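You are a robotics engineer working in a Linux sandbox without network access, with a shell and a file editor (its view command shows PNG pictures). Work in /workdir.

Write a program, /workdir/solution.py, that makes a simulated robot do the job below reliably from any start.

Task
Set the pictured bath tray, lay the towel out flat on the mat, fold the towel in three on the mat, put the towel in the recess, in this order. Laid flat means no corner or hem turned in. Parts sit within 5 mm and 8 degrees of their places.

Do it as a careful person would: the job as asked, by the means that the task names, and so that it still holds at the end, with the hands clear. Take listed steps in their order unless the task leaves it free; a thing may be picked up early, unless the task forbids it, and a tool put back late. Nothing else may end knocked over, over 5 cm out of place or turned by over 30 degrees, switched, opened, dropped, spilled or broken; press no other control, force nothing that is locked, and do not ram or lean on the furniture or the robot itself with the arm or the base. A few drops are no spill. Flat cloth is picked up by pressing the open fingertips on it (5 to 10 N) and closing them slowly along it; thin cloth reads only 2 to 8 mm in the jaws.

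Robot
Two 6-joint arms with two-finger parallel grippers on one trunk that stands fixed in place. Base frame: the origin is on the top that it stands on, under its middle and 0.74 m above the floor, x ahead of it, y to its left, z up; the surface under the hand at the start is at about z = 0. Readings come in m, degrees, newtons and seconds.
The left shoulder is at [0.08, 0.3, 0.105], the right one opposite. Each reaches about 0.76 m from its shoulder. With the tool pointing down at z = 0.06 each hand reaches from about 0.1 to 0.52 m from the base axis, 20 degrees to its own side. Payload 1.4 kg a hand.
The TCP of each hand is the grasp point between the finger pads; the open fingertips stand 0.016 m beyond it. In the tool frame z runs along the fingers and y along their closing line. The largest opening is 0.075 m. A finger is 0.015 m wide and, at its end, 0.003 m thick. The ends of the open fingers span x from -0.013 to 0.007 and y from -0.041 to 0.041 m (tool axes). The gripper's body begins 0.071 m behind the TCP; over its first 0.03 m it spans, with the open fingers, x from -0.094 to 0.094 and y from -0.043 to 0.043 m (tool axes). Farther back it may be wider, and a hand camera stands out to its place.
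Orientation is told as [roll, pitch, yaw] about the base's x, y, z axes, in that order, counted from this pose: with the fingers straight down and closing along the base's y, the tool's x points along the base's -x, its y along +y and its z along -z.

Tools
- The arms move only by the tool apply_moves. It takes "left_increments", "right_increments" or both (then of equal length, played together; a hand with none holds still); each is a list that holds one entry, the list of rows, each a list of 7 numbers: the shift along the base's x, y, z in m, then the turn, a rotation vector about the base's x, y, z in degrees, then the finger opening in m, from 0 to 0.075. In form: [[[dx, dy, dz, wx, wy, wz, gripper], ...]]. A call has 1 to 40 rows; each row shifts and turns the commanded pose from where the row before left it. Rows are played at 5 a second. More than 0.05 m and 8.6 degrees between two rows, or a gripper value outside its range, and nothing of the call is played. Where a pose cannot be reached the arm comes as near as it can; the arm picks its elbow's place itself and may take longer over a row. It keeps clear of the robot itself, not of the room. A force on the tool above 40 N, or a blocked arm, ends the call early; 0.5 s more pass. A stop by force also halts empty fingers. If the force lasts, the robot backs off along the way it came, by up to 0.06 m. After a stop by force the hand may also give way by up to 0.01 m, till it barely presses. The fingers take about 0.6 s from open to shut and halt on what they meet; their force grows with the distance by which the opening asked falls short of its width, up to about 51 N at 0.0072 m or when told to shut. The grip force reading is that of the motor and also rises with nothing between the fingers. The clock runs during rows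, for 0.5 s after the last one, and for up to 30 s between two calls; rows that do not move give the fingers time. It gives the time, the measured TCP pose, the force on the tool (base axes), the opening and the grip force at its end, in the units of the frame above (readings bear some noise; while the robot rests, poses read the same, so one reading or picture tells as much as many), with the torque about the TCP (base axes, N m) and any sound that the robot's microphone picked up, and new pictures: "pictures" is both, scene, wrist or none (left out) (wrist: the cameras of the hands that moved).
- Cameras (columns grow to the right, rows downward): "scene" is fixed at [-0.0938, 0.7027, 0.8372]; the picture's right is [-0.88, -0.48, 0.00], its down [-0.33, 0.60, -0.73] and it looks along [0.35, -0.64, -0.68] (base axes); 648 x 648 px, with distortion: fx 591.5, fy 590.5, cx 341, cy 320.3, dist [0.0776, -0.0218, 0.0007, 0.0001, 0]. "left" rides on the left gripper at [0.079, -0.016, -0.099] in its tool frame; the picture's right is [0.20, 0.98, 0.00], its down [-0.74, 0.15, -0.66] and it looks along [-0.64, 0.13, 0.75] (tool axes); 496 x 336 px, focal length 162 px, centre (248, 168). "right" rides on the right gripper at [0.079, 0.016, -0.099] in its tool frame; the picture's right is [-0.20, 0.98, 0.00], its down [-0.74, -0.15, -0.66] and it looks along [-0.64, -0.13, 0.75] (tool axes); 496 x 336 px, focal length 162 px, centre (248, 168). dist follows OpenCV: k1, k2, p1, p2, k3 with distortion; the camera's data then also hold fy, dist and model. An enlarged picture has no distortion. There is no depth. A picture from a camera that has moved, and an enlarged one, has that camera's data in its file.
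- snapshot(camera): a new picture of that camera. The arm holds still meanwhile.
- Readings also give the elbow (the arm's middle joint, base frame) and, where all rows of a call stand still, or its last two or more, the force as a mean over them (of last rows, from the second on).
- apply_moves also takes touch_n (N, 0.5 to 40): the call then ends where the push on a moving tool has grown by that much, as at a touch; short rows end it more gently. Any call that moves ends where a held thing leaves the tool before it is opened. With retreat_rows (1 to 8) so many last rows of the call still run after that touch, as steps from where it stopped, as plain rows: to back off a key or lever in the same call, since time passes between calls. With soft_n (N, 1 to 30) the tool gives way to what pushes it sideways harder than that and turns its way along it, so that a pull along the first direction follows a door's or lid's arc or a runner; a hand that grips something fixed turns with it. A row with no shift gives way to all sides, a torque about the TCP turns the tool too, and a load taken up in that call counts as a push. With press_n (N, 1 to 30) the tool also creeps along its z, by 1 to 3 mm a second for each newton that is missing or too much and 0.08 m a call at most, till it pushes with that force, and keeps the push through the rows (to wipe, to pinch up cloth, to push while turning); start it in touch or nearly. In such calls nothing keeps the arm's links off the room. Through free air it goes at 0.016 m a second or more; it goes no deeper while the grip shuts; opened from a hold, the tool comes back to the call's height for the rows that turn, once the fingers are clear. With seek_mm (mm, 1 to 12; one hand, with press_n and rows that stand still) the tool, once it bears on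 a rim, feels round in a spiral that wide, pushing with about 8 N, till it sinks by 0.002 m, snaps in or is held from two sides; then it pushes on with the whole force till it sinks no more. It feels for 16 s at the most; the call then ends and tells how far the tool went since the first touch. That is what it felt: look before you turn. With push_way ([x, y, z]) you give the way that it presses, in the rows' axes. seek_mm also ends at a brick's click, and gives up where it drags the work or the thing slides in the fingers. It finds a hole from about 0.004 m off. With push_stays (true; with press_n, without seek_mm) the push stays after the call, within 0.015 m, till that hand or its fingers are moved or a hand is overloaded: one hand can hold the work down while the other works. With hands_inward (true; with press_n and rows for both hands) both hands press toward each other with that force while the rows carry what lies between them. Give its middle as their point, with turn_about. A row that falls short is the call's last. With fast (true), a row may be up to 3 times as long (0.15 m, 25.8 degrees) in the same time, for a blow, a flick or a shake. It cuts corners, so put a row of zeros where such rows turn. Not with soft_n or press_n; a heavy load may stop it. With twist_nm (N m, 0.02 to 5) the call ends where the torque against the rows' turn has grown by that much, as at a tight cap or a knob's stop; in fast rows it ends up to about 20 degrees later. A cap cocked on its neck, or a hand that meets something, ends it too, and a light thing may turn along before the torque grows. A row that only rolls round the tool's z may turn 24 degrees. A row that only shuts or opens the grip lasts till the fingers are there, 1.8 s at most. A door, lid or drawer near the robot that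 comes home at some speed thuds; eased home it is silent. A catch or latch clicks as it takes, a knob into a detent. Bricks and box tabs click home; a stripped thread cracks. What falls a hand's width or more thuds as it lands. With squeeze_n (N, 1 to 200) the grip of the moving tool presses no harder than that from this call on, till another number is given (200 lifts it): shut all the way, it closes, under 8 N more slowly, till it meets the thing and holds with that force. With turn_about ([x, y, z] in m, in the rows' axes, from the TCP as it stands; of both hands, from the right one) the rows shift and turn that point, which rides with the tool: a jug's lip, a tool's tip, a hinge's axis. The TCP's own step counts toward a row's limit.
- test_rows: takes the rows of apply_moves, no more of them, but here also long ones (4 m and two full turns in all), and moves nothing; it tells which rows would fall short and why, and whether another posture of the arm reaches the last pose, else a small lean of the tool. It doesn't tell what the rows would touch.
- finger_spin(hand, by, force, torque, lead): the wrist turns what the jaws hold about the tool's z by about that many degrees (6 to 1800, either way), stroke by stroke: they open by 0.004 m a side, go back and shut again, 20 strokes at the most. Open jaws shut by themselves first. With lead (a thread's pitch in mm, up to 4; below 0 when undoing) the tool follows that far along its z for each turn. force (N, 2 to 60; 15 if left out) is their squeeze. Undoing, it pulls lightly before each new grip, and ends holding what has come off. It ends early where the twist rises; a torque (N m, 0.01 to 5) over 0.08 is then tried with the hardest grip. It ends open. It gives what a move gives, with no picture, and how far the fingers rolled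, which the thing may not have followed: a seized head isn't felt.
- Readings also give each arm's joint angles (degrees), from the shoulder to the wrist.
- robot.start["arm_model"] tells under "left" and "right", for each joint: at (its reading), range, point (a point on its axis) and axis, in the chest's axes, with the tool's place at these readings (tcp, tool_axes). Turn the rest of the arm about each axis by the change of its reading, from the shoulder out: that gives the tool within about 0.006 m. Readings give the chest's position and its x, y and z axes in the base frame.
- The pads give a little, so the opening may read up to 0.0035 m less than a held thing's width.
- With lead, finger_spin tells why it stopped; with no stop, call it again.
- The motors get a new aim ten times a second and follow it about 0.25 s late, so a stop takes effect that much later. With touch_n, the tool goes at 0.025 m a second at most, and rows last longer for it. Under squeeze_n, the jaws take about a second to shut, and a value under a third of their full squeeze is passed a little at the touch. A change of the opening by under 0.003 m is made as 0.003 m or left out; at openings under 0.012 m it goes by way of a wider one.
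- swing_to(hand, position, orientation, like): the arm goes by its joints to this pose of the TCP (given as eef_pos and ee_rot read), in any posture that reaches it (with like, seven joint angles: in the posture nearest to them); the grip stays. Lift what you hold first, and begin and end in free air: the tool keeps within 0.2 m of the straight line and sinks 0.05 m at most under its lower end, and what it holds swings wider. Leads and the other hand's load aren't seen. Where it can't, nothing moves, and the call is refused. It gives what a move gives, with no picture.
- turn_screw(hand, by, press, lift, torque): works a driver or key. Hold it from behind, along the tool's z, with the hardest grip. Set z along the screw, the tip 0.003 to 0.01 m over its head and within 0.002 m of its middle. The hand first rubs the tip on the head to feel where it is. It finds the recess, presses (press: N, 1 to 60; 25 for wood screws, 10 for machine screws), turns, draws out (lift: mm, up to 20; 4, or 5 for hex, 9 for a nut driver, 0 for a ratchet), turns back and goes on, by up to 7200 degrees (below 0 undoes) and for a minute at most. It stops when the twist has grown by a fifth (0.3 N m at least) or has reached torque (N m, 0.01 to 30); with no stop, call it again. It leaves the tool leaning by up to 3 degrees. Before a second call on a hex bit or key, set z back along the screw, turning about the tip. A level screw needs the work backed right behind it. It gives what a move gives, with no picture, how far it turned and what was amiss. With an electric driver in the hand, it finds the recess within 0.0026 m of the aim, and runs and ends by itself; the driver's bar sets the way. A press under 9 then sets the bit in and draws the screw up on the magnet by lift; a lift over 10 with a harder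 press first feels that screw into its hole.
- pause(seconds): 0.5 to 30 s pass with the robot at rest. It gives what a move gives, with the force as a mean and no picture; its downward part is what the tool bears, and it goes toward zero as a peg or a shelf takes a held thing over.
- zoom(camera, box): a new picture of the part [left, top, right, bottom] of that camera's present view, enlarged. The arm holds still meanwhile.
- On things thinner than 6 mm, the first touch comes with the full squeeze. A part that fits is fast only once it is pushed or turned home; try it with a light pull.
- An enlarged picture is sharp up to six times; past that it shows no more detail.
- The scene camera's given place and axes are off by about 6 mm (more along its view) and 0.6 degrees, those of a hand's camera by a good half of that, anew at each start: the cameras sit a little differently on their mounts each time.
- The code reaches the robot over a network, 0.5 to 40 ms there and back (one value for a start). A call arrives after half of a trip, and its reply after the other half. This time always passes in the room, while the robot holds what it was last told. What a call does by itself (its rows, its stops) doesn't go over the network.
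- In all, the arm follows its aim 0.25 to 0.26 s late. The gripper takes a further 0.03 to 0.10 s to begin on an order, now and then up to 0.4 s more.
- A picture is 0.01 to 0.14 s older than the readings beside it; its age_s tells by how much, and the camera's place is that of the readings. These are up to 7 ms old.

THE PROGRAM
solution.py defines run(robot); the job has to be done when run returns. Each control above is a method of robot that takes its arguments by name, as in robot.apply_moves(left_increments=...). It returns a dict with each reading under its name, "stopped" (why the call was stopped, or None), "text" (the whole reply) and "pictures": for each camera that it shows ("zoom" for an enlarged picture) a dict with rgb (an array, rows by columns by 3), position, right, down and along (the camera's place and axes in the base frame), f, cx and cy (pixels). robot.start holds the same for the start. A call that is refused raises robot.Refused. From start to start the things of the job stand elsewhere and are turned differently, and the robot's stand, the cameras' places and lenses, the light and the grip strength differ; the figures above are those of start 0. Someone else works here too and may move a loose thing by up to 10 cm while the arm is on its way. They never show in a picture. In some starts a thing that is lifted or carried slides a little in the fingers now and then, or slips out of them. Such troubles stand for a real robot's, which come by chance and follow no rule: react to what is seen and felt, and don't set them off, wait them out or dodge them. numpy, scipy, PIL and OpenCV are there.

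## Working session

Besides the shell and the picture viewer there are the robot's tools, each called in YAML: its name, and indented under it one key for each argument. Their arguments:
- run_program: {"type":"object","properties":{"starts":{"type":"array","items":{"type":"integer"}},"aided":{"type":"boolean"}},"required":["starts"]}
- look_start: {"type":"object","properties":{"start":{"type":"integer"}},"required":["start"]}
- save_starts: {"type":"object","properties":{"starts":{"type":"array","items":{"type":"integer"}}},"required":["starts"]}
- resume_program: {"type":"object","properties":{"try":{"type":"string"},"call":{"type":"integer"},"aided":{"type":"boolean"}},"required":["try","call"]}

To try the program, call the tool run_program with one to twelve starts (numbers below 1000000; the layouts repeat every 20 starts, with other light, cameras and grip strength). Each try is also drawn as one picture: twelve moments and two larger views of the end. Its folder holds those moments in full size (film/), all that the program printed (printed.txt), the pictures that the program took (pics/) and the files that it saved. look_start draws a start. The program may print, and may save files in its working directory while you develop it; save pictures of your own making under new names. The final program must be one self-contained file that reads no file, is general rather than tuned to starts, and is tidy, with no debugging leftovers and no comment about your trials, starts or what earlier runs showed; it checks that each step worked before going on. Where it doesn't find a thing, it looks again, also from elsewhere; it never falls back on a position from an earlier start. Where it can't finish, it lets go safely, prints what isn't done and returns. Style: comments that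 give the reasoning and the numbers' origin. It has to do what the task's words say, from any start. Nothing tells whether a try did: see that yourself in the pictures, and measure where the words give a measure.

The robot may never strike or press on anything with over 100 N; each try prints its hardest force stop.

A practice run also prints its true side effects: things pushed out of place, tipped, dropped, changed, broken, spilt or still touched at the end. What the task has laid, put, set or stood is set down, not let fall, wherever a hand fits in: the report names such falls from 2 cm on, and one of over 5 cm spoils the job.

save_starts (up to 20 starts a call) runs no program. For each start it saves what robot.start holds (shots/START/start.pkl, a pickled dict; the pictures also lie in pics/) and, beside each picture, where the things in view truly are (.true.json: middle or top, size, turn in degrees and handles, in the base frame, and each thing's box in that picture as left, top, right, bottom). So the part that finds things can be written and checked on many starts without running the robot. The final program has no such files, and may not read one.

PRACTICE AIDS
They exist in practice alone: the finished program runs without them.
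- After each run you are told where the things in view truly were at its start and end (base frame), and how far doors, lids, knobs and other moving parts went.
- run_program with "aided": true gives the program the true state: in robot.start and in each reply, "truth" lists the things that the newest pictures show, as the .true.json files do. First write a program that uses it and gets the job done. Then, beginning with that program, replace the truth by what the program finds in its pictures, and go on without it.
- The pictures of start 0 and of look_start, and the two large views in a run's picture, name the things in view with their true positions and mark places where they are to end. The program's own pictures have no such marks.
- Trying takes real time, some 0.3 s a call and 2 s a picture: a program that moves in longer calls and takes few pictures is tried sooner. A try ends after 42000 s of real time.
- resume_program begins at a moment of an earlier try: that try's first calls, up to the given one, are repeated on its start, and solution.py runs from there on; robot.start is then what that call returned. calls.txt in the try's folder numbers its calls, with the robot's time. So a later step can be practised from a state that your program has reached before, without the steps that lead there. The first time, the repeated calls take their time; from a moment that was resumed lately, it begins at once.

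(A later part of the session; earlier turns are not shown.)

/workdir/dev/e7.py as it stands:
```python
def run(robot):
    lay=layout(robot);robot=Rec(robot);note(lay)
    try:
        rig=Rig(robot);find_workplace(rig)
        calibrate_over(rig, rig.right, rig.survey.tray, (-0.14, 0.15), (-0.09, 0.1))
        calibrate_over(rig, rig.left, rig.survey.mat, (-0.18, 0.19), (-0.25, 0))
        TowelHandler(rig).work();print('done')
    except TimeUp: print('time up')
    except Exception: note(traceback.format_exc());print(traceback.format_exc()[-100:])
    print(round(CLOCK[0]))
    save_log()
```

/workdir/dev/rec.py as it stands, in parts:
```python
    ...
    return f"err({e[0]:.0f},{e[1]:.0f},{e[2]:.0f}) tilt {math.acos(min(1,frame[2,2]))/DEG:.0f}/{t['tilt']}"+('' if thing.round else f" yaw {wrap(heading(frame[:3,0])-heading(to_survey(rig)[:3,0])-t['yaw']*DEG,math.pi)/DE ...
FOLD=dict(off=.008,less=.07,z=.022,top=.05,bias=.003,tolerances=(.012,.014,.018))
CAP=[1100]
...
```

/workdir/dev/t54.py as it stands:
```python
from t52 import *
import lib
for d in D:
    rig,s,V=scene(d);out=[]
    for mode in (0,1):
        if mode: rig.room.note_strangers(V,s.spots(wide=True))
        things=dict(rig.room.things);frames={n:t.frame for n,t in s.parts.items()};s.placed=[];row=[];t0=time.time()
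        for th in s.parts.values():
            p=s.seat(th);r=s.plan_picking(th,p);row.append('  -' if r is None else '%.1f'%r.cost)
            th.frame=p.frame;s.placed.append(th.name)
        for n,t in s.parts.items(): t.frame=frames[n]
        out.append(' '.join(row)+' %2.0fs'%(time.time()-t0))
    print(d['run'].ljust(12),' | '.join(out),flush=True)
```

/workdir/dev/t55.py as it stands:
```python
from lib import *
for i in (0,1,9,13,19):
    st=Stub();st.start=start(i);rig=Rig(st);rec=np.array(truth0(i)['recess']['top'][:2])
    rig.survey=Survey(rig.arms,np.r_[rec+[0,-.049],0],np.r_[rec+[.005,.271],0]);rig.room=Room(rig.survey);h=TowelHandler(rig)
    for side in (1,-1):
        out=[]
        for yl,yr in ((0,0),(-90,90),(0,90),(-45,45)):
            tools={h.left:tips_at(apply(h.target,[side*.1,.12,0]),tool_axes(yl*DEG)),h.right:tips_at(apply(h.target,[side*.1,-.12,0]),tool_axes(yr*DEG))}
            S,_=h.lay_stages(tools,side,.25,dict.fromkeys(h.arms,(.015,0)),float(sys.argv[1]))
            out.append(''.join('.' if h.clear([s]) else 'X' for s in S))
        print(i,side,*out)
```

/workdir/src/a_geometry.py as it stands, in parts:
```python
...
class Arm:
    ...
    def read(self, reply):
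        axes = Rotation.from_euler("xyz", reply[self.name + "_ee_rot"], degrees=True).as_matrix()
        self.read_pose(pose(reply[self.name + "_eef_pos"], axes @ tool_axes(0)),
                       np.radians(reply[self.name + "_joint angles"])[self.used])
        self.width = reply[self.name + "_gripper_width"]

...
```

```bash
cd /workdir; cat src/c_motion.py
```

```text
# ---------------------------------------------------------------- keeping clear

class Room:
    """What the arms must keep clear of."""

    def __init__(self, survey):
        self.survey = survey
        self.things = {}  # the tray's parts by name, as far as they have been found
        self.strangers = np.zeros((0, 4))  # balls round whatever else stands about

    def clearance(self, balls, but=()):
        """The least gap between the balls and the room, leaving out the things named."""
        points, tray = balls[:, :3], self.survey.tray
        local = apply(inverse(tray), points)
        # The scene camera's post rises between the arms.
        gaps = [card_clearance(points, tray), WALL_X - local[:, 0],
                np.hypot(np.maximum(points[:, 0] - 0.05, 0), points[:, 1]) - 0.05]
        if "table" not in but:
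            gaps.append(points[:, 2])
        if "tray" not in but:
            gaps.append(solid_distance(abs(local) - np.r_[TRAY_HALF, TRAY_TOP]))
        least = (np.min(gaps, axis=0) - balls[:, 3]).min()
        low = balls[points[:, 2] - balls[:, 3] < 0.14]
        if len(low):
            reach = low[:, :3].min(axis=0) - 0.11, low[:, :3].max(axis=0) + 0.11
            for name, thing in self.things.items():
                if name not in but and (thing.middle > reach[0]).all() and (thing.middle < reach[1]).all():
                    least = min(least, (thing.distance(low[:, :3]) - low[:, 3]).min())
            strangers = self.strangers[((self.strangers[:, :3] > reach[0]) & (self.strangers[:, :3] < reach[1])).all(axis=1)]
            if len(strangers):
                least = min(least, ball_gaps(low, strangers).min())
        return float(least)

    def note_strangers(self, views, spots):
        """Put balls round whatever else stands on these spots: what looks colourful from every side.

        White caps and labels pass for table, so such a thing counts as tall as a bottle
        unless two pictures show bare table through the air above it."""
        tray = self.survey.tray
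        known = [thing.corners() for thing in self.things.values()]
        known += [apply(tray, box_corners(*np.outer(TRAY_HALF, (-1, 1)), (0, TRAY_TOP))), apply(tray, CARD)]
        local = apply(inverse(tray), spots)
        free = (inside_rectangle(spots, self.survey.places[:3], TRAY_HALF) < -0.01) & (local[:, 1] < 0)
        spots = spots[free & (card_clearance(spots, tray) > 0.03)]
        points = spots + np.multiply.outer([0.01, 0.055], UP)[:, None]
        witnesses, plain = 0, 0
        for view in (view.without(known) for view in views):
            pixels = view.project(points)
            behind = apply(inverse(tray), view.on_plane(pixels, 0.0))
            shown = view.shows(pixels) & (view.depth(points) > 0.03) & (behind[..., 0] < WALL_X - 0.02)
            colourful = cv2.dilate(view.looks(like_clutter) * (view.hidden < 0.1), np.ones((5, 5)))
            witnesses, plain = witnesses + shown, plain + (shown & (view.sample(pixels, colourful) < 0.3))
        # What was noted earlier stays only where these pictures don't show the place.
        seen = witnesses[0] >= 2
        stale = cdist(self.strangers[:, :2], spots[seen, :2]).min(axis=1, initial=1) < 0.005
        taken = seen & (plain[0] == 0)
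        for thing in self.things.values():
            taken &= thing.distance(points[0]) > 0.012
            stale |= thing.distance(self.strangers[:, :3] * [1, 1, 0]) < 0.012
        self.strangers = self.strangers[~stale]
        for chosen, heights in ((taken, [0.008]), (taken & (plain[1] < 2), [0.03, 0.055, 0.078])):
            cells, counts = np.unique(np.round(spots[chosen, :2] / 0.012), axis=0, return_counts=True)
            balls = [[*(0.012 * cell), height, 0.013] for cell in cells[counts > 2] for height in heights]
            self.strangers = np.vstack([self.strangers, *balls])

    def follow_tray(self, before):
        """What stands on the tray goes with it."""
        change = self.survey.tray @ inverse(before)
        for thing in self.things.values():
            if (abs(apply(inverse(before), thing.middle)[:2]) < TRAY_HALF).all():
                thing.frame = change @ thing.frame


# ---------------------------------------------------------------- moving and looking

def paced(curves, step=0.035, turn=5.5 * DEG):
    """Paths of equal length along curves {arm: share -> posture}, easing in and out.

    The default steps leave room under a row's limits (0.05 m, 8.6 degrees) for the joints' lag."""
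    def posture(curve, share):
        q = curve(share)
        if q is None:
            raise Trouble("a pose on the way is out of reach")
        return q

    shares, costs = np.linspace(0, 1, 13), np.full(12, 1e-6)
    for arm, curve in curves.items():
        tools = [arm.chain(posture(curve, share))[0] for share in shares]
        costs = np.maximum(costs, [max(norm(b[:3, 3] - a[:3, 3]) / step, norm(rotvec(b[:3, :3] @ a[:3, :3].T)) / turn)
                                   for a, b in zip(tools, tools[1:])])
    count = math.ceil(costs.sum() + (1.5 if costs.sum() > 0.3 else 0))
    rows = np.arange(count) + 0.5
    speeds = np.minimum(1, np.minimum(rows / 1.2, (count - rows) / 1.8))
    shares = np.interp(np.cumsum(speeds) / speeds.sum(), np.r_[0, np.cumsum(costs)] / costs.sum(), shares)
    return {arm: [posture(curve, share) for share in shares] for arm, curve in curves.items()}


def straight(arm, goal, start=None):
    """The curve that takes the hand along a straight line."""
    start = arm.hand() if start is None else start
    return lambda share: arm.solve(between(start, goal, share), margin=0.0)


def tips_at(place, axes):
    """The pose with the middle of the fingertips at this place."""
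    return pose(place - TIP * axes[:, 2], axes)


def tips_of(tool):
    return apply(tool, [0, 0, TIP])


def bearing_edge(tilt):
    """The point of the fingertips (tool frame) that bears on a level top; a lean brings their edge down."""
    return np.array([0.006 * np.clip(tilt / (14 * DEG), -1, 1), 0, TIP])


def leaning(arm, tool, strict=False):
    """The posture for a pose, with the fingers leant about their tips as little as reach needs:
    outward when far or high, inward when close to the arm's foot.

    If no lean leaves the usual room, it gives the one that leaves most, or None when strict."""
    tips = tips_of(tool)

    @functools.cache
    def leant(angle):  # 1 degree of a joint counts as 2 mm
        q = arm.solve(tips_at(tips, rot(angle * level(arm.bearing(tips) - 90 * DEG)) @ tool[:3, :3]), 0.0)
        return (-math.inf, q) if q is None else (min(arm.own_gap(q, PINCH), 0.115 * arm.leeway(q)), q)

    angles = np.radians(sorted(range(-48, 84, 6), key=abs))
    angle = next((angle for angle in angles if leant(angle)[0] > 0), None)
    if angle is None and strict:
        return None
    if angle is None:
        angle = max(angles, key=lambda angle: leant(angle)[0])
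    for step in np.radians([3, 1.5, 0.75, 0.4, 0.2]) if angle else ():
        angle = max((angle - step, angle, angle + step), key=lambda angle: (min(leant(angle)[0], 0), -abs(angle)))
    return leant(angle)[1]


def through(arm, poses):
    """The curve on which the fingertips go straight from each pose to the next."""
    def posture(share):
        k = min(int(share * (len(poses) - 1)), len(poses) - 2)
        part, (a, b) = share * (len(poses) - 1) - k, poses[k:k + 2]
        return leaning(arm, tips_at(tips_of(a) + part * (tips_of(b) - tips_of(a)), between(a, b, part)[:3, :3]))
    return posture


def by_joints(start, goal):
    return lambda share: start + share * (goal - start)


def persistent(move):
    """A move that is cut short is planned anew from where it ended, with the command then better known."""
    @functools.wraps(move)
    def repeated(*arguments, **options):
        for _ in range(2):
            with contextlib.suppress(CutShort):
                return move(*arguments, **options)
        return move(*arguments, **options)
    return repeated


class Rig:
    """Both arms with their cameras, and what is known of the room."""

    def __init__(self, robot):
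        self.robot = robot
        self.arms = self.left, self.right = [Arm(name, robot.start) for name in ("left", "right")]
        self.survey = self.room = None
        self.casts = {arm: [] for arm in self.arms}
        self.lookouts = {arm: self.list_lookouts(arm) for arm in self.arms}

    def other(self, arm):
        return self.left if arm is self.right else self.right

    def call(self, control, **arguments):
        try:
            return getattr(self.robot, control)(**arguments)
        except self.robot.Refused as refusal:
            raise Trouble(f"the robot refused {control}: {refusal}") from refusal

    def move(self, paths, grips=None, rest=0, **options):
        """Run paths {arm: postures}, with openings {arm: one a row}, and then so many rows of rest."""
        grips = {arm: list((grips or {}).get(arm, [arm.grip])) for arm in paths}
        count = max(len(rows) for rows in [*paths.values(), *grips.values()]) + rest
        commands = {arm: arm.aims(path) for arm, path in paths.items()}
        for arm in paths:
            commands[arm] += commands[arm][-1:] * (count + 1 - len(commands[arm]))
            grips[arm] += grips[arm][-1:] * (count - len(grips[arm]))
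        row = 0
        while row < count:  # halve the rows that reversing joints have made too long
            steps = np.array([arm.rows(commands[arm][row:row + 2], [0])[0] for arm in paths])
            if max(np.linalg.norm(steps[:, :3], axis=1) / 0.049) < 1 > max(np.linalg.norm(steps[:, 3:6], axis=1) / 8.4):
                row += 1
                continue
            for arm in paths:
                commands[arm].insert(row + 1, (commands[arm][row] + commands[arm][row + 1]) / 2)
                grips[arm].insert(row, grips[arm][row])
            count += 1
        for first in range(0, count, 40):
            rows = {arm: arm.rows(commands[arm][first:first + 41], grips[arm][first:first + 40]) for arm in paths}
            before = {arm: arm.q for arm in paths}
            reply = self.call("apply_moves", **options,
                              **{arm.name + "_increments": [np.array(rows[arm]).tolist()] for arm in paths})
            for arm in self.arms:
                arm.read(reply)
            # A pose that the robot cannot take ends the call without counting as a stop.
            short = any(float(way) > 0.003 for way in re.findall(r"short by ([\d.]+) m", reply["text"]))
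            for arm in paths:
                arm.grip = rows[arm][-1][6]
                known = not (reply["stopped"] or short or "press_n" in options)
                arm.anchor(before[arm], commands[arm][first:first + 41] if known else None)
                if short and re.search(arm.name + r" hand out of reach[^\n]*would meet", reply["text"]):
                    arm.margin = min(arm.margin + 0.005, 0.015)
                if arm.q[2] < 18 * DEG:
                    self.unbend(arm)
            if reply["stopped"]:
                raise Trouble(f"a move was {reply['stopped']}")
            if short:
                note('CUT', re.findall(r"(\w+) hand out of reach[^\n]*?\((row[^\n]*?m) and", reply["text"]))
                raise CutShort("a move was cut short")

    def unbend(self, arm):
        """Rows are poses, and a nearly straight arm may answer them by bending its elbow the wrong way."""
        q = leaning(arm, arm.hand())
        if q is not None:
            tool, like = arm.chain(q)[0], np.zeros(7)
            like[arm.used] = q / DEG
            angles = Rotation.from_matrix(tool[:3, :3] @ tool_axes(0).T).as_euler("xyz", degrees=True)
            arm.read(self.call("swing_to", hand=arm.name, position=tool[:3, 3].tolist(),
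                               orientation=angles.tolist(), like=like.tolist()))
            arm.command = q
            note('UNBEND', arm.name, arm.q / DEG, q / DEG)

    def set_grip(self, widths, rest=0, **options):
        self.move({arm: [] for arm in widths}, {arm: [width] for arm, width in widths.items()}, rest, **options)

    @persistent
    def slide(self, goals, step=0.035, rest=0):
        """Take the hands {arm: pose} there along straight lines."""
        self.move(paced({arm: straight(arm, goal) for arm, goal in goals.items()}, step), rest=rest)

    def sweep(self, keys, step=0.03, grips=None):
        """Take the fingertips through poses {arm: [pose, ...]}, leaning the hands as reach needs."""
        lead = next(iter(keys))
        way = np.array([tips_of(tool) for tool in (lead.hand(), *keys[lead])])

        @persistent
        def go_on(legs=np.linalg.norm(np.diff(way, axis=0), axis=1)):
            ranges = np.linalg.norm(way - tips_of(lead.hand()), axis=1)
            passed = np.argmin(ranges[:-1] + ranges[1:] - legs)  # it is on the leg that needs no detour
            self.move(paced({arm: through(arm, [arm.hand(), *poses[passed:]]) for arm, poses in keys.items()}, step), grips)

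        go_on()

    def settle(self, goals, within=0.001):
        """Work off what friction has left of the way to the poses."""
        for _ in range(3):
            off = {arm: arm.solve(goal, margin=0.0) for arm, goal in goals.items()
                   if norm(arm.hand()[:3, 3] - goal[:3, 3]) > within}
            off = {arm: by_joints(arm.q, q) for arm, q in off.items() if q is not None}
            if off:
                with contextlib.suppress(CutShort):
                    self.move(paced(off), rest=1)

    def gap(self, arm, q, width=None, load=(), beside=None, near=()):
        """The arm's clearance in a posture, also from its own foot and the other arm.

        `load` are points that ride with the tool, `beside` is the other arm's posture, and
        `near` names what fingers and load are meant to come close to."""
        tool, other, links = arm.hand(q), self.other(arm), arm.links_as_balls(q)
        width = arm.width if width is None else width
        fingers = as_balls(apply(tool, np.vstack([fingers_skin(width), *load])))
        body = np.vstack([as_balls(apply(tool, BODY_SKIN)), links])
        to_other = ball_gaps(np.vstack([fingers, body]), other.bulk(other.q if beside is None else beside)).min()
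        # The guard keeps the arms up to 20 mm farther apart than these balls do.
        return min(self.room.clearance(fingers, near), self.room.clearance(body), arm.own_gap(q, width),
                   to_other - 0.022 - arm.margin)

    def route(self, arm, goal, **options):
        """Postures to pass on the way to a goal, and the least clearance on that way."""
        def raised(q, lift, angle):  # leaning the upper arm back raises the hand and draws it in
            return leaning(arm, shifted(arm.hand(q), lift * UP)) if lift else q - [0, angle * DEG, 0, 0, 0, 0]

        # Near its ends a way cannot be clearer than the ends themselves.
        ends = [self.gap(arm, q, **options) for q in (arm.q, goal)]
        best = (-math.inf, None)
        for lift, up, down in ((0, 0, 0), (0, 0, 12), (0, 12, 0), (0, 15, 15), (0.06, 1, 1), (0, 30, 30),
                               (0.12, 1, 1), (0, 45, 45)):
            vias = [raised(q, lift, angle) for q, angle in ((arm.q, up), (goal, down)) if angle]
            # With the wrist over the foot, the least error in a pose swings the whole arm round.
            vias = [q for q in vias if q is not None and (arm.chain(q)[1][4] - arm.foot) @ level(q[0]) > 0.1]
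            stops = [arm.q, *vias, goal]
            way = [a + share * (b - a) for a, b in zip(stops, stops[1:])
                   for share in np.linspace(0, 1, 2 + int(abs(b - a).max() / (4 * DEG)))]
            least = min(self.gap(arm, q, **options) for q in way)
            if least > best[0]:
                best = (least, stops)
            if least > min(0.025, min(ends) - 0.003):
                break
        return best[1], best[0] - min(0.0, *ends)

    @persistent
    def travel(self, arm, goal, grip=None, rest=0, **options):
        """Go to a posture through free air."""
        stops, least = self.route(arm, goal, width=max(arm.width, grip or 0), **options)
        if least < -0.003:
            raise Trouble(f"the {arm.name} arm has no clear way")
        path = [q for a, b in zip(stops, stops[1:]) for q in paced({arm: by_joints(a, b)})[arm]]
        # The fingers wait till the hand has left whatever it stood over.
        self.move({arm: path}, None if grip is None else {arm: [arm.grip] * (len(path) // 2) + [grip] * 3}, rest)

    @persistent
    def travel_together(self, goals, grip=None):
        """Take one or both arms to postures {arm: goal}, at once where that way is clear."""
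        if len(goals) == 2:
            paths = paced({arm: by_joints(arm.q, goal) for arm, goal in goals.items()})
            if all(self.gap(arm, q, FULL_OPEN, beside=beside) > 0.015
                   for arm in goals for q, beside in zip(paths[arm], paths[self.other(arm)])):
                return self.move(paths, None if grip is None else {arm: [grip] for arm in goals})
        for arm in sorted(goals, key=lambda arm: -self.route(arm, goals[arm])[1]):
            self.travel(arm, goals[arm], grip)

    def view(self, arm, picture):
        """A hand camera's picture, with both arms masked out."""
        view = View(picture, arm.camera(), self.casts[arm])
        for solid in hand_solids(arm.width):
            view.hide(apply(arm.hand(), solid))
        other = self.other(arm)
        view.hide_balls(np.vstack([other.bulk(other.q), arm.links_as_balls(arm.q)[6:], other.base, arm.base]))
        return view

    def look(self, arm, covers=()):
        """A picture from where the hand is; if it shows tray or mat, it also feeds the calibration.

        `covers` are convex solids that may hide these, besides the room's things and the towel."""
        picture = self.call("snapshot", camera=arm.name)["pictures"][arm.name]
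        arm.read_pose(camera_pose(picture) @ inverse(arm.mount), arm.q)  # the arm may have crept on
        view = self.view(arm, picture)
        if self.survey:
            clear = view.without([*covers, *(thing.corners() for thing in self.room.things.values())])
            clear.hidden[cv2.dilate(view.looks(like_towel), np.ones((5, 5))) > 0.5] = 1
            before = self.survey.tray
            view.frame, view.fitted = self.survey.locate(clear, arm, arm.q)
            self.room.follow_tray(before)
        return view

    def look_closer(self, arm, view, points):
        """An enlargement of the part of the last picture that holds these points."""
        pixels = view.project(points)
        low, high = pixels.min(axis=0), pixels.max(axis=0)
        size = view.size * np.clip(((high - low) / view.size).max(), 1 / 5, 1)
        corner = np.clip((low + high - size) / 2, 0, view.size - size)
        reply = self.call("zoom", camera=arm.name, box=[int(edge) for edge in (*corner, *(corner + size))])
        return self.view(arm, reply["pictures"]["zoom"]).at(view.frame)

    @staticmethod
    def list_lookouts(arm):
        """Postures with the hand above everything on the table, and their cameras' poses."""
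        grid = itertools.product([0], (-25, -10, 5, 20, 35, 50), (40, 58, 76, 94, 112), (30, 55, 80),
                                 (40, 65, 90, 115, 140), (-110, -75, -40, 0, 40, 75, 110))
        postures = np.radians(list(grid))
        tools = np.array([arm.chain(q)[0] for q in postures])
        cameras = tools @ arm.mount
        keep = (np.minimum(tools[:, 2, 3], cameras[:, 2, 3]) > 0.145) & (cameras[:, 2, 2] < -0.3)
        return postures[keep], cameras[keep]

    def lookout(self, arm, points, distance, elevation, earlier=()):
        """The posture that best shows the points: from about this distance and elevation,
        from other sides than the earlier views, and without a long way to go."""
        postures, cameras = self.lookouts[arm]
        blank = View({"rgb": np.zeros((336, 496, 3)), "f": 162, "cx": 248, "cy": 168}, arm.mount)
        for solid in hand_solids(AJAR):
            blank.hide(solid, 0.008)
        blank = blank.at(np.eye(4))
        options, scores = [], []
        for swing in arm.bearing(points.mean(axis=0)) + np.radians(np.arange(-60, 61, 15)):
            frames = pose(arm.foot, rot(swing * UP)) @ pose(-arm.foot) @ cameras
            sights = points - frames[:, None, :3, 3]
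            ranges = np.linalg.norm(sights, axis=2)
            pixels = blank.project(sights @ frames[:, :3, :3])
            shown = blank.shows(pixels) * above(np.minimum(pixels, blank.size - pixels).min(axis=2), 14, 8)
            worth = shown * np.exp(-((np.arcsin(-sights[..., 2] / ranges) - elevation) / (35 * DEG)) ** 2
                                   - (np.log(ranges / distance) / 0.8) ** 2)
            novelty = 1.0
            for view in earlier:
                old = (points - view.eye) / np.linalg.norm(points - view.eye, axis=1, keepdims=True)
                parallax = np.linalg.norm(sights / ranges[..., None] - old, axis=2)
                novelty = np.where(view.shows(view.project(points)), 0.6 * np.minimum(novelty, parallax / 0.6 + 0.05), novelty)
            options.append(postures + [arm.signs[0] * swing, 0, 0, 0, 0, 0])
            scores.append((worth * novelty).mean(axis=1) * shown.mean(axis=1)
                          * np.exp(-0.12 * abs(options[-1] - arm.q).max(axis=1)))
        options, scores, other = np.vstack(options), np.concatenate(scores), self.other(arm)
        best = (0.0, None)
        for k in np.argsort(-scores)[:400]:
            if scores[k] <= best[0]:
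                break
            if self.gap(arm, options[k], FULL_OPEN) > 0.035:
                rays = points + np.linspace(0.1, 1, 12)[:, None, None] * (arm.camera(options[k])[:3, 3] - points)
                blocked = (card_clearance(rays, self.survey.tray) < 0).any(axis=0)
                arms = np.vstack([other.bulk(other.q), arm.links_as_balls(options[k])[6:]])
                blocked |= (ball_gaps(as_balls(rays.reshape(-1, 3)), arms) < 0.005).reshape(12, len(points), -1).any(axis=(0, 2))
                best = max(best, (scores[k] * (1 - blocked.mean()) ** 3, k), key=lambda entry: entry[0])
        if best[1] is None:
            raise Trouble(f"the {arm.name} arm has no place to look from")
        return options[best[1]]

    def look_at(self, arm, points, distance, elevation, earlier=()):
        self.travel(arm, self.lookout(arm, points, distance, elevation, earlier), AJAR, rest=1)
        return self.look(arm)


# The cameras look down from 0.47 m in these postures (degrees), with the hands above the card.
OVERVIEW = {"left": (12, -10, 76, 80, 65, 110), "right": (45, -10, 76, 80, 115, -110)}


def find_workplace(rig):
    """Find tray and mat, and calibrate both arms against them."""
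    rig.move(paced({arm: by_joints(arm.q, arm.q - np.radians([0, 25, 0, 0, 0, 0])) for arm in rig.arms}))
    views = []
    for outward_turn in (0, 30, 60):
        goals = {arm: np.radians(OVERVIEW[arm.name]) - [outward_turn * DEG, 0, 0, 0, 0, 0] for arm in rig.arms}
        rig.move(paced({arm: by_joints(arm.q, q) for arm, q in goals.items()}), rest=1)
        scene = rig.call("snapshot", camera="scene")["pictures"]["scene"]
        views += [View(scene, camera_pose(scene))] + [rig.look(arm) for arm in rig.arms]
        tray = find_rectangle(views, like_wood, TRAY_HALF, TRAY_TOP)
        mat = find_rectangle(views, like_mat, np.full(2, MAT_HALF), 0.0)
        if tray is None or mat is None:
            continue
        survey = Survey(rig.arms, tray, mat)
        if any([survey.locate(view.at(arm.camera()), arm, arm.q)[1] for arm, view in zip(rig.arms, views[-2:])]):
            rig.survey, rig.room = survey, Room(survey)
            return
    raise Trouble("tray and mat were not found")


def calibrate(rig, arm, points):
    """Look at points on tray or mat from three sides in working postures."""
    views = []
    for _ in range(6):
        views.append(rig.look_at(arm, points, 0.22, 55 * DEG, views))
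        if sum(view.fitted for view in views) == 3:
            return
    raise Trouble(f"the {arm.name} camera does not recognise tray or mat")
```

```bash
cd /workdir/dev; python3 - <<'E'
import re
s=open('rec.py').read()
s=s.replace("FOLD=dict(off=.008,less=.07,z=.022,top=.05,bias=.003,tolerances=(.012,.014,.018))","FOLD=dict(off=.008,less=.06,z=.022,top=.065,bias=(.003,-.007),low=(.012,.014),wipe=.02,tolerances=(.012,.014,.018))")
open('rec.py','w').write(s)
E
cat dry.py; cat fake.py; cat fakecloth.py; cat fakeitems.py; cat build.py; cat p1.py; grep -n "play\|own_gap\|plan_fold" t31.py t54.py t55.py t56.py t63.py
```

```text
from fake import *
import lib
# dry run: python3 dry.py layout exp.py
i=int(sys.argv[1]);G=globals();G.update({k:v for k,v in vars(lib).items() if not k.startswith('__')});G=vars(lib)
G['KEYS']=[np.r_[start(k)['left_eef_pos'],start(k)['right_eef_pos'],start(k)['pictures']['scene']['position']] for k in range(20)]
exec(open('/workdir/dev/rec.py').read(),G)
for f in sys.argv[2:]: exec(compile(open(f).read(),f,'exec'),G)
T=truth0(i);rec=np.array(T['recess']['top'][:2])
G['find_rectangle']=lambda v,l,h,z:np.r_[rec+([0,-.049] if z else [.005,.271]),0]
Survey.locate=lambda s,v,a,q:(v.frame,True)
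os.chdir('/tmp');t=time.process_time();G['run'](Fake(i));print('\n'.join(G['NOTES']));print('cpu',time.process_time()-t)
from lib import *
class Refused(Exception): pass
class Fake:
    """kinematic stand-in: checks row limits and reach"""
    Refused=Refused
    def __init__(s,i):
        s.start=start(i);s.start['truth']=list(truth0(i).values());s.arms={h:Arm(h,s.start) for h in('left','right')};s.t=0
        s.cmd={h:a.chain(a.q)[0] for h,a in s.arms.items()}
    def reply(s,stop=None):
        r=dict(stopped=stop,text='',time_s=s.t,pictures={},truth=s.start['truth'])
        for h,a in s.arms.items():
            T=a.chain(a.q)[0];r[h+'_eef_pos']=T[:3,3];r[h+'_ee_rot']=Rotation.from_matrix(T[:3,:3]@tool_axes(0).T).as_euler('xyz',degrees=True)
            r[h+'_joint angles']=np.insert(np.degrees(a.q),2,0);r[h+'_gripper_width']=a.width;r[h+'_ft_force']=[0,0,0];r[h+'_grasp_force']=0
        return r
    def apply_moves(s,**kw):
        n=0
        for h,a in s.arms.items():
            for row in kw.get(h+'_increments',[[]])[0]:
                row=np.array(row)
                if norm(row[:3])>.05 or norm(row[3:6])>8.6 or not 0<=row[6]<=.075: raise Refused(f'row {row}')
                s.cmd[h]=nudged(s.cmd[h],np.r_[row[:3],row[3:6]*DEG]);q=a.unchain(s.cmd[h])
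                if q is None or (q<a.limits[:,0]).any() or (q>a.limits[:,1]).any(): print('UNREACHABLE',h,q if q is None else np.degrees(q));return s.reply('falls short')
                a.q=np.clip(a.q,q-a.lag,q+a.lag);a.width=max(row[6],.004)
            n=max(n,len(kw.get(h+'_increments',[[]])[0]))
        assert 1<=n<=40
        s.t+=.5+.2*n;return s.reply()
    def snapshot(s,camera):
        r=s.reply();r['pictures']={camera:s.start['pictures'][camera]};return r
    def zoom(s,camera,box):
        r=s.reply();r['pictures']={'zoom':s.start['pictures'][camera]};return r
    def pause(s,seconds): s.t+=seconds;return s.reply()
_O=Outline
class Outline(_O):
    n=0
    def __init__(s,looks,mat,z):
        Outline.n+=1;k=min(Outline.n,7)-1;s.z=z
        P=[[[.1,.55],[-.05,.5],[-.08,.33],[.07,.3]],[[.14,.17],[-.1,.19],[-.12,-.06],[.12,-.12]],[[.17,.14],[-.10,.14],[-.10,-.155],[.17,-.155]],
           [[.14,.14],[-.155,.14],[-.155,-.155],[.14,-.155]],[[.045,.14],[-.155,.14],[-.155,-.155],[.045,-.155]],[[.045,.14],[-.059,.14],[-.059,-.155],[.045,-.155]],
           [[.145,-.22],[-.152,-.22],[-.152,-.325],[.145,-.325]]][k]
        P=apply(mat,np.c_[P,np.zeros(4)]);s.points=along_outline(P,s.STEP)[0];s.area=cv2.contourArea((P[:,:2]).astype(np.float32));s.found=s.whole=True;s.cut=np.zeros((0,3));s.middle=P.mean(0);s.fit_box(heading(mat[:3,0]))
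    def agrees(s,v): return True
_T=truth0(int(sys.argv[1]));_P={}
def _true(th):
    if th.name not in _P:
        t=_T.get(NAMES[th.name]) or dict(centre=[.3,-.5,th.height/2],yaw=0);_P[th.name]=flat_pose(*t['centre'][:2],t['yaw']*DEG)
    return th.frame if th.frame is not None else _P[th.name]
_search=Thing.search;_c=[0]
def search(s,views,spots,fallen=False):
    if _c[0]<2: _c[0]+=1;_search(s,views,spots,fallen)
    return _true(s),1.5
Thing.search=search
_fit=Thing.fit
Thing.fit=lambda s,frame,views,sigma,axes=None:(_fit(s,frame,views,sigma,axes) and frame,.9)
Thing.confirm=lambda s,frame,views:(frame,1.5)
_match=Thing.match
Thing.match=lambda s,f,v:(_match(s,f,v) and .8,1.)
Thing.climb=lambda s,frames,views,step,axes=None:(frames[0],.8)
Room.note_strangers=lambda s,v,p:None
_reply=Fake_reply=None
_pick=TraySetter.holding
TraySetter.holding=lambda s:s.held is not None
_tr=Drab.trace
Drab.trace=lambda s,frame,views,sigma,axes=None:(_tr(s,frame,views,sigma,axes) and frame,.9)
import sys,glob,pickle,numpy as np
src=''.join(open(f).read() for f in sorted(glob.glob('/workdir/src/*.py'))).rstrip()+'\n'
if len(sys.argv)>1:
    K=[]
    for i in range(20):
        s=pickle.load(open(f'/workdir/shots/{i}/start.pkl','rb'));K.append(np.r_[s['left_eef_pos'],s['right_eef_pos'],s['pictures']['scene']['position']].round(3).tolist())
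    src+=f'KEYS={K}\n'+open('/workdir/dev/rec.py').read()+''.join(open(f).read() for f in sys.argv[1:])
open('/workdir/solution.py','w').write(src);compile(src,'s','exec');print(len(src.split('\n')),'lines')
import re
def sub(f,a,b,n=1):
    s=open('/workdir/src/'+f).read();assert s.count(a)>=1,(f,a[:60]);assert n==0 or s.count(a)==n,(f,a[:60],s.count(a));open('/workdir/src/'+f,'w').write(s.replace(a,b))
def cut(f,a,z,b):
    """replace from the start of a up to the start of z"""
    s=open('/workdir/src/'+f).read();i=s.index(a);j=s.index(z,i) if z else len(s);open('/workdir/src/'+f,'w').write(s[:i]+b+s[j:])
t31.py:13:                p=th.plan_fold(o,side,.16)[0]
t56.py:10:        o.append('%s tip%s lean%.0f fing%.0f body%.0f own%.0f other%.0f(%d,%d)'%(a.name[0],(tips_of(tool)*1000).round(),math.acos(-tool[2,2])/DEG,1000*rig.room.clearance(F,('table',)),1000*rig.room.clearance(B),1000*a.own_gap(q),1000*(G.min()-.022),k[0]-len(G)+14,k[1]))
t63.py:3:s=TraySetter(rig);arm=rig.right;rig.left.q=np.radians(REST['left']);own=arm.own_gap;arm.own_gap=lambda q:1
```

```bash
cd /workdir/dev; cat lib.py; cat t31.py; cat t55.py; cat t57.py; cat t58.py; cat t69.py; ls ../runs | tail -30
```

```text
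import sys,glob,json,pickle,os,time
import numpy as np,cv2
for _f in sorted(glob.glob('/workdir/src/*.py')): exec(compile(open(_f).read(),_f,'exec'))
np.set_printoptions(precision=3,suppress=True,linewidth=170)
def start(i): return pickle.load(open(f'/workdir/shots/{i}/start.pkl','rb'))
def truth0(i):
    T={}
    for c in ['scene','left','right']:
        for t in json.load(open(f'/workdir/shots/{i}/pics/000_{c}.true.json'))['things']: T[t['name']]=t
    return T
def loadpic(path):
    c=json.load(open(path+'.json'));c['rgb']=cv2.imread(path+'.png')[...,::-1].copy();return c
def dots(view,pts,k=2,col=(255,0,0),im=None):
    if im is None: im=cv2.resize(view.rgb[...,::-1],None,fx=k,fy=k,interpolation=cv2.INTER_CUBIC)
    for u,v in np.clip(pts,-99,9999)*k: cv2.circle(im,(int(u),int(v)),1,col,-1)
    return im
def tile(ims,cols,out='/workdir/v/s.png'):
    h=max(i.shape[0] for i in ims);w=max(i.shape[1] for i in ims);rows=-(-len(ims)//cols);c=np.zeros((rows*h,cols*w,3),np.uint8)
    for k,i in enumerate(ims): c[k//cols*h:k//cols*h+i.shape[0],k%cols*w:k%cols*w+i.shape[1]]=i
    cv2.imwrite(out,c)
def label(im,t):
    im=np.ascontiguousarray(im);cv2.putText(im,t,(3,13),0,.45,(0,0,0),3);cv2.putText(im,t,(3,13),0,.45,(0,255,255),1);return im
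def load(run):
    d=pickle.load(open(f'/workdir/runs/{run}/log.pkl' if not run.endswith('pkl') else run,'rb'))
    return d['log'],d['extra']
def unpack(rep):
    rep=dict(rep);rep['pictures']={c:dict(p,rgb=cv2.imdecode(np.frombuffer(p['rgb'],np.uint8),1)[...,::-1].copy()) for c,p in rep['pictures'].items()};return rep
class Stub:
    def snapshot(s,camera): return s.rep
    def zoom(s,**k): return s.rep
def walk(run):
    """redo the calibration along a log; yields (index, arm, view, is_zoom, truth, rig)"""
    log,_=load(run);st=Stub();st.start=unpack(log[0][2]);rig=Rig(st);truth={};views=[];last={}
    for k,(name,kw,rep,wall) in enumerate(log):
        for t in rep.get('truth') or []: truth[t['name']]=dict(t,seen=k)
        if 'left_ee_rot' in rep:
            for a in rig.arms:a.read(rep)
        if name not in('snapshot','zoom'): continue
        st.rep=rep=unpack(rep)
        if kw['camera']=='scene':
            p=list(rep['pictures'].values())[0];views.append(View(p,camera_pose(p)));yield k,None,views[-1],name=='zoom',truth,rig;continue
        arm=getattr(rig,kw['camera'])
        if name=='zoom':
            v=rig.view(arm,rep['pictures']['zoom']).at(last[arm].frame);v.fitted=last[arm].fitted;yield k,arm,v,True,truth,rig;continue
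        v=last[arm]=rig.look(arm)
        if rig.survey is None:
            views.append(v)
            if arm is rig.right:
                tray=find_rectangle(views,like_wood,TRAY_HALF,TRAY_TOP);mat=find_rectangle(views,like_mat,np.full(2,MAT_HALF),0.0)
                rig.survey=Survey(rig.arms,tray,mat);rig.room=Room(rig.survey)
                for a,w in zip(rig.arms,views[-2:]):
                    w=w.at(a.camera());w.frame,w.fitted=rig.survey.locate(w,a,a.q);last[a]=w;yield k,a,w,False,truth,rig
        else: yield k,arm,v,False,truth,rig
def to_est(rig,truth):
    """transform from the true base frame to the survey's frame (through the tray)"""
    rec=truth['recess'];return rig.survey.tray@inverse(flat_pose(rec['top'][0],rec['top'][1],(rec['yaw']+90)*DEG)@pose([0,-RECESS_Y,0]))
def overlay(v,rig,k=1):
    P=np.vstack([apply(rig.survey.tray,np.vstack([TRAY_RIM,TRAY_HOLLOWS])[:,:3]),apply(rig.survey.mat,MAT_RIM[:,:3])]);P=P[v.depth(P)>.02][::2]
    im=cv2.resize(v.rgb[...,::-1],None,fx=k,fy=k,interpolation=cv2.INTER_CUBIC)
    for u,w in np.clip(v.project(P),-9,9999)*k:
        if 0<=int(w)<im.shape[0] and 0<=int(u)<im.shape[1]: im[int(w),int(u)]=(0,0,255)
    return im
def ortho(v,xr,yr,step=.002,z=0.0):
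    g=table_grid(xr,yr,step)[::-1,::-1]+z*UP;px=v.project(g);im=v.sample(px,v.rgb.astype(np.float32))*((px>0)&(px<v.size)).all(axis=-1)[...,None]
    return np.ascontiguousarray(im[...,::-1].astype(np.uint8)),lambda p:(int((g[0,0,1]-p[1])/step),int((g[0,0,0]-p[0])/step))
def runs(n): return sorted([os.path.basename(p) for p in glob.glob(f'/workdir/runs/{n}_*')],key=lambda s:int(s.split('start')[1]))
def cached():
    D=pickle.load(open('/workdir/dev/views.pkl','rb'))
    for run,L in D.items():
        for d in L:
            v=View.__new__(View);v.__dict__.update(d['view']);v.hidden=v.hidden.astype(np.float32);v.smooth=cv2.GaussianBlur(v.rgb.astype(np.float32),(0,0),.7);d['view']=v
        yield run,L
NAMES={'mouthwash':'mouthwash bottle','lotion':'lotion bottle','bath oil':'bath oil bottle','tub':'cotton bud tub','lid':'tub lid','dish':'soap dish','soap':'soap bar'}
def draw(im,v,th,f,col,k=1):
    if v.depth(th.corners(f)).min()<.02: return
    for h in th.hulls:
        px=np.clip(v.project(apply(f,h))*k-.5,-9999,9999);cv2.polylines(im,[cv2.convexHull(px.round().astype(np.int32))],True,col,1)
def helds():
    L=pickle.load(open('/workdir/dev/held.pkl','rb'))
    for d in L:
        v=View.__new__(View);v.__dict__.update(d['view']);v.hidden=v.hidden.astype(np.float32);v.smooth=cv2.GaussianBlur(v.rgb.astype(np.float32),(0,0),.7);d['view']=v
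    return L
def closes(names=None):
    L=[d for i in(0,1) for d in pickle.load(open(f'/workdir/dev/close{i}.pkl','rb')) if names is None or d['name'] in names]
    L.sort(key=lambda d:(int(d['run'].split('start')[1]),d['k']))
    return L
def cview(d):
    v=View.__new__(View);v.__dict__.update(d['view']);v.maps={};v.rgb=cv2.imdecode(np.frombuffer(v.rgb,np.uint8),1)
    v.hidden=np.unpackbits(v.hidden)[:v.rgb.shape[0]*v.rgb.shape[1]].reshape(v.rgb.shape[:2]).astype(np.float32);v.smooth=cv2.GaussianBlur(v.rgb.astype(np.float32),(0,0),.7);return v
def dishes(name='dish'):
    out=[]
    for d in closes(['dish','soap']):
        T=d['truth'];near=norm(np.subtract(T['soap']['centre'],T['dish']['centre'])[:2])<.025
        if near: d['name']='soap'
        if d['name']==name: out.append(d)
    return out
def true_frame(d,th):
    t=d['truth'][th.name];return d['E']@flat_pose(t['centre'][0],t['centre'][1],t['yaw']*DEG,t['centre'][2]-th.height/2)
def note(*a): pass
from fake import *
import lib
G=vars(lib);G['KEYS']=[];exec(open('/workdir/dev/rec.py').read(),G)
for i in (0,1,9,13):
    rig=Rig(Fake(i));rec=np.array(truth0(i)['recess']['top'][:2])
    rig.survey=Survey(rig.arms,np.r_[rec+[0,-.049],0],np.r_[rec+[.005,.271],0]);rig.room=Room(rig.survey);th=TowelHandler(rig)
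    for dy in(-.025,0,.025):
        row=[]
        for dx in(-.03,-.02,-.01,0,.01,.02,.03):
            o=Outline.__new__(Outline);P=apply(rig.survey.mat,np.array([[1,1,0],[-1,1,0],[-1,-1,0],[1,-1,0]])*.1475+[dx,dy,0]);o.z=.004;o.points=along_outline(P,.002)[0];o.area=.087;o.fit_box(0)
            r=''
            for side in(1,-1):
                p=th.plan_fold(o,side,.16)[0]
                r+=('-' if p is None else '%d'%(sum(pi.cost+abs(wrap(yaw_of(T)-90*DEG,math.pi))/30/DEG for T,pi in p.values())*2.5))
            row.append(r)
        print(i,dy,row)
from lib import *
for i in (0,1,9,13,19):
    st=Stub();st.start=start(i);rig=Rig(st);rec=np.array(truth0(i)['recess']['top'][:2])
    rig.survey=Survey(rig.arms,np.r_[rec+[0,-.049],0],np.r_[rec+[.005,.271],0]);rig.room=Room(rig.survey);h=TowelHandler(rig)
    for side in (1,-1):
        out=[]
        for yl,yr in ((0,0),(-90,90),(0,90),(-45,45)):
            tools={h.left:tips_at(apply(h.target,[side*.1,.12,0]),tool_axes(yl*DEG)),h.right:tips_at(apply(h.target,[side*.1,-.12,0]),tool_axes(yr*DEG))}
            S,_=h.lay_stages(tools,side,.25,dict.fromkeys(h.arms,(.015,0)),float(sys.argv[1]))
            out.append(''.join('.' if h.clear([s]) else 'X' for s in S))
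        print(i,side,*out)
import sys,re
for s in sys.argv[2:]:
    out=[]
    for l in open(f'/workdir/runs/{sys.argv[1]}_start{s}/notes.txt'):
        m=re.match(r'\[(\d+) (\d+)s\] (.*)',l)
        if not m: continue
        k,t,x=m.groups()
        if x.startswith('TOWEL ') and 'size' in x:
            g=re.match(r'TOWEL (\w+) (\d) (\w+) ([\d.]+) size \[([^\]]*)\] fill ([\d.]+) blunt ([\d.]+) short ([\d.]+) at \[([^\]]*)\] (-?\d+)(?: \| open ([\d.]+))?',x)
            sz=[round(float(v)*1000) for v in g[5].split()];at=[round(float(v)*1000) for v in g[9].split()]
            out.append(f'<{k}: {float(g[4]):.2f}/{g[11]} {sz[0]}x{sz[1]} b{float(g[7])*1000:.0f} @{at[0]},{at[1]},{g[10]}>')
        elif x.startswith('span'): p=x.split();out.append(f'LAY{p[3]}(s{p[1][2:]}{p[2][0]} h{p[6][2:]} r{p[4][2:]})')
        elif x.startswith('tow '): out.append('TOW'+x.split()[1])
        elif x.startswith('fold '): out.append('FOLD'+x.split()[1])
        elif x.startswith('  widths'): out.append('w'+re.sub(r'0\.|\s+(?=\])|(?<=\[)\s+','',x[9:x.index(']')+1]))
        elif x.startswith('  carry'): out.append('carry')
        elif x.startswith(('TROUBLE','FAILED')): out.append('!'+x[8:50].replace('the ','')+'!')
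        elif x.startswith(('TRAY DONE','FLAT','FOLDED')): out.append(x[:9].strip()+f'@{t}')
        elif x.startswith('tray loose'): out.append('loose'+x.split()[3][0])
    print(f'## {s}:',' '.join(out))
from lib import *
import re
# per fold: last left & right width views, peeks, and the result zoom
ims=[]
for a in sys.argv[2:]:
    s,which=a.split(':');log,_=load(f'{sys.argv[1]}_start{s}');N=[re.match(r'\[(\d+) \d+s\] (.*)',l) for l in open(f'../runs/{sys.argv[1]}_start{s}/notes.txt')];N=[(int(m[1]),m[2]) for m in N if m]
    F=[i for i,(k,x) in enumerate(N) if x.startswith('PEEK folded')]
    for w in which.split(','):
        i=F[int(w)];k=N[i][0];kw=[kk for kk,x in N[:i] if x.startswith('  widths')][-1];ke=[kk for kk,x in N[i:] if x.startswith('TOWEL')][0]
        for j in (kw-1,kw,k,ke):
            p=list(unpack(log[j][2])['pictures'].values())[0];im=p['rgb'][...,::-1];im=cv2.resize(im,None,fx=300/im.shape[0],fy=300/im.shape[0],interpolation=cv2.INTER_AREA);ims.append(label(im,f'{s}:{j} {log[j][1]["camera"]}'))
tile(ims,4)
from lib import *
import re
ims=[]
for s in sys.argv[2:]:
    log,_=load(f'{sys.argv[1]}_start{s}');N=[re.match(r'\[(\d+) \d+s\] (.*)',l) for l in open(f'../runs/{sys.argv[1]}_start{s}/notes.txt')];N=[(int(m[1]),m[2]) for m in N if m]
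    for i,(k,x) in enumerate(N):
        if not x.startswith('PEEK lifted'): continue
        kb,xb=[(kk,y) for kk,y in N[:i] if y.startswith('TOWEL')][-1];a=[(kk,y) for kk,y in N[i:] if y.startswith('TOWEL ')]
        if not a: continue
        ke,xe=a[0];sn=[j for j in range(k+2,ke) if log[j][0]=='snapshot'][:2]
        print(s,k,*[re.sub(r'\s+',' ',y[y.index('size'):]) for y in (xb,xe)],*[y for kk,y in N[i:] if kk<ke and y.startswith('down')],sep='\n   ')
        for j in (kb,k,*sn,ke):
            p=list(unpack(log[j][2])['pictures'].values())[0];im=p['rgb'][...,::-1];im=cv2.resize(im,None,fx=250/im.shape[0],fy=250/im.shape[0],interpolation=cv2.INTER_AREA);ims.append(label(im,f'{s}:{j} {log[j][1]["camera"]}'))
tile(ims,5)
012_start0
012_start1
012_start10
012_start11
012_start2
012_start3
012_start4
012_start5
012_start6
012_start7
012_start8
012_start9
013_start10
013_start11
013_start12
013_start13
013_start14
013_start15
013_start16
013_start17
013_start18
013_start19
013_start8
013_start9
016_start0
016_start13
017_start13
018_start13
019_start0
019_start13
```

```bash
cd /workdir/dev; (python3 dry.py 0 /workdir/dev/e7.py /workdir/dev/fakecloth.py 2>&1 | cut -c1-200 | tail -70) & (python3 dry.py 13 /workdir/dev/e7.py /workdir/dev/fakecloth.py 2>&1 | grep -v "tip\[" | cut -c1-200 > /tmp/d13.txt); wait; grep -i "trouble\|error\|carry\|cpu\|UNRE\|FLAT\|FOLDED" /tmp/d13.txt | head -30
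```

```text
done
237
[0 0s] 0
[22 48s] TOWEL True 1 True 0.359 size [0.152 0.251] fill 0.815 blunt 0.0009 short 0.153 at [0.369 0.519] -7 | open 0.26 top 0.082 (447,475,4) (431,344,3) (263,344,3) (409,511,7)
[22 48s] pinch {'left': (array([0.417, 0.41 ]), -7, 0, 0.0, 0.034)}
[28 61s] pressed l: tip[417. 410.  11.] F[0, 0, 0] w0.034
[29 62s] shut l: tip[417. 410.  11.] F[0, 0, 0] w0.004
[30 63s] unloaded l: tip[417. 410.  41.] F[0, 0, 0] w0.004
[33 71s] down l: tip[475. -50.   8.] F[0, 0, 0] w0.004
[34 73s] released l: tip[475. -50.   8.] F[0, 0, 0] w0.039
[39 79s] TOWEL True 1 True 0.754 size [0.244 0.291] fill 0.922 blunt 0.0007 short 0.241 at [0.37 0.12] -5 | open 0.26 top 0.082 (447,475,4) (431,344,3) (263,344,3) (409,511,7)
[39 79s]   pair [0.5   0.254] 91 0.93 [ 0.48  -0.035] 80 0.82 1 True -0.5 0.2
[39 79s] pinch {'left': (array([0.483, 0.234]), -4, 0, 0.0, 0.034), 'right': (array([ 0.467, -0.009]), -4, 12, 0.0, 0.034)}
[46 88s] pressed l: tip[483. 233.  11.] F[0, 0, 0] w0.034 r: tip[472. -10.  12.] F[0, 0, 0] w0.034
[47 89s] shut l: tip[483. 219.  11.] F[0, 0, 0] w0.004 r: tip[473.   1.  12.] F[0, 0, 0] w0.004
[48 91s] unloaded l: tip[483. 219.  41.] F[0, 0, 0] w0.004 r: tip[473.   1.  42.] F[0, 0, 0] w0.004
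[50 95s] up l: tip[267. 176. 340.] F[0, 0, 0] w0.004 r: tip[267. -43. 340.] F[0, 0, 0] w0.004
[50 95s] span 0.218 True 1 0.16 hang 0.175
[53 99s] PEEK hang
[56 106s] down l: tip[497. 175.   7.] F[0, 0, 0] w0.004 r: tip[497. -43.   7.] F[0, 0, 0] w0.004
[57 107s] released l: tip[497. 192.   7.] F[0, 0, 0] w0.039 r: tip[496. -59.   5.] F[0, 0, 0] w0.039
[63 117s] TOWEL True 1 True 0.915 size [0.27  0.295] fill 1.0 blunt 0.001 short 0.27 at [0.395 0.078] 0 | open 0.26 top 0.082 (447,475,4) (431,344,3) (263,344,3) (409,511,7)
[63 117s] tow -1 False {'left': array([-0.056, -0.013]), 'right': array([-0.055, -0.013])} 0.0
[63 117s] pinch {'left': (array([0.275, 0.203]), 0, 0, 0.0, 0.034), 'right': (array([ 0.275, -0.048]), 0, 0, 0.0, 0.034)}
[70 127s] pressed l: tip[275. 203.  11.] F[0, 0, 0] w0.034 r: tip[275. -48.  11.] F[0, 0, 0] w0.034
[71 128s] shut l: tip[275. 189.  11.] F[0, 0, 0] w0.004 r: tip[275. -34.  11.] F[0, 0, 0] w0.004
[72 129s] unloaded l: tip[271. 191.  42.] F[0, 0, 0] w0.004 r: tip[275. -34.  41.] F[0, 0, 0] w0.004
[74 133s] down l: tip[220. 176.   7.] F[0, 0, 0] w0.004 r: tip[219. -46.   7.] F[0, 0, 0] w0.004
[75 135s] released l: tip[220. 193.   7.] F[0, 0, 0] w0.039 r: tip[219. -63.   7.] F[0, 0, 0] w0.039
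[81 145s] TOWEL True 1 True 1.0 size [0.295 0.295] fill 1.0 blunt 0.001 short 0.295 at [0.352 0.078] 0 | open 0.26 top 0.082 (447,475,4) (431,344,3) (263,344,3) (409,511,7)
[81 145s] FLAT
[81 145s] fold 1 0.295 0.2
[81 145s] pinch {'left': (array([0.491, 0.204]), -270, 0, 0.0, 0.034), 'right': (array([ 0.491, -0.049]), -270, 16, 0.0, 0.034)}
[88 154s] pressed l: tip[491. 204.  11.] F[0, 0, 0] w0.034 r: tip[491. -43.  13.] F[0, 0, 0] w0.034
[89 156s] shut l: tip[491. 204.  11.] F[0, 0, 0] w0.004 r: tip[491. -43.  13.] F[0, 0, 0] w0.004
[90 157s] unloaded l: tip[491. 204.  41.] F[0, 0, 0] w0.004 r: tip[491. -43.  43.] F[0, 0, 0] w0.004
[93 160s]   widths [0.122 0.007] gone [0. 0.] [array([370., 204.,  26.]), array([370., -43.,  26.])]
[94 160s] PEEK folded
[96 161s] down l: tip[370. 204.  16.] F[0, 0, 0] w0.004 r: tip[370. -43.  16.] F[0, 0, 0] w0.004
[98 163s] released l: tip[336. 204.  16.] F[0, 0, 0] w0.034 r: tip[336. -43.  16.] F[0, 0, 0] w0.034
[99 163s] PEEK opened
[105 172s] TOWEL True 1 True 0.678 size [0.2   0.295] fill 1.0 blunt 0.001 short 0.2 at [0.305 0.078] 0 | open 0.26 top 0.082 (447,475,4) (431,344,3) (263,344,3) (409,511,7)
[105 172s] fold -1 0.2 0.103
[105 172s] pinch {'left': (array([0.214, 0.204]), 90, 0, 0.0, 0.034), 'right': (array([ 0.214, -0.049]), 90, 0, 0.0, 0.034)}
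[112 182s] pressed l: tip[214. 204.  15.] F[0, 0, 0] w0.034 r: tip[214. -49.  15.] F[0, 0, 0] w0.034
[113 183s] shut l: tip[214. 204.  15.] F[0, 0, 0] w0.004 r: tip[214. -49.  15.] F[0, 0, 0] w0.004
[114 185s] unloaded l: tip[214. 204.  45.] F[0, 0, 0] w0.004 r: tip[214. -49.  45.] F[0, 0, 0] w0.004
[117 187s]   widths [0.122   nan] gone [0. 0.] [array([339., 204.,  30.]), array([339., -49.,  30.])]
[120 189s]   widths [0.122   nan] gone [0.04 0.04] [array([379., 204.,  30.]), array([379., -49.,  30.])]
[123 190s]   widths [0.122   nan] gone [0.075 0.075] [array([414., 204.,  30.]), array([414., -49.,  30.])]
[124 190s] PEEK folded
[126 191s] down l: tip[414. 204.  22.] F[0, 0, 0] w0.004 r: tip[414. -49.  22.] F[0, 0, 0] w0.004
[128 194s] released l: tip[448. 203.  22.] F[0, 0, 0] w0.034 r: tip[448. -49.  22.] F[0, 0, 0] w0.034
[129 194s] PEEK opened
[135 203s] TOWEL True 1 True 0.353 size [0.104 0.295] fill 1.0 blunt 0.001 short 0.104 at [0.353 0.078] 0 | open 0.26 top 0.082 (447,475,4) (431,344,3) (263,344,3) (409,511,7)
[135 203s] FOLDED
[135 203s]   carry -90 2.1
[135 203s] pinch {'left': (array([0.353, 0.213]), 0, 12, 0.0, 0.045), 'right': (array([ 0.353, -0.058]), 0, 12, 0.0, 0.045)}
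[142 213s] pressed l: tip[353. 213.  19.] F[0, 0, 0] w0.045 r: tip[353. -58.  19.] F[0, 0, 0] w0.045
[143 214s] shut l: tip[353. 194.  23.] F[0, 0, 0] w0.004 r: tip[353. -39.  23.] F[0, 0, 0] w0.004
[144 215s] unloaded l: tip[353. 194.  53.] F[0, 0, 0] w0.004 r: tip[353. -39.  53.] F[0, 0, 0] w0.004
[146 217s] PEEK lifted
[151 223s] down l: tip[ 472. -186.   18.] F[0, 0, 0] w0.004 r: tip[ 238. -186.   18.] F[0, 0, 0] w0.004
[152 225s] released l: tip[ 488. -184.   25.] F[0, 0, 0] w0.045 r: tip[ 219. -186.   18.] F[0, 0, 0] w0.045
[157 237s] TOWEL True 1 True 0.358 size [0.297 0.105] fill 1.0 blunt 0.001 short 0.105 at [ 0.356 -0.188] 0 | open 0.26 top 0.082 (447,475,4) (431,344,3) (263,344,3) (409,511,7)
cpu 15.560282693999998
[81 141s] FLAT
[94 156s] PEEK folded
[129 193s] PEEK folded
[140 205s] FOLDED
[140 205s]   carry -90 2.0
cpu 15.846974737999998
```

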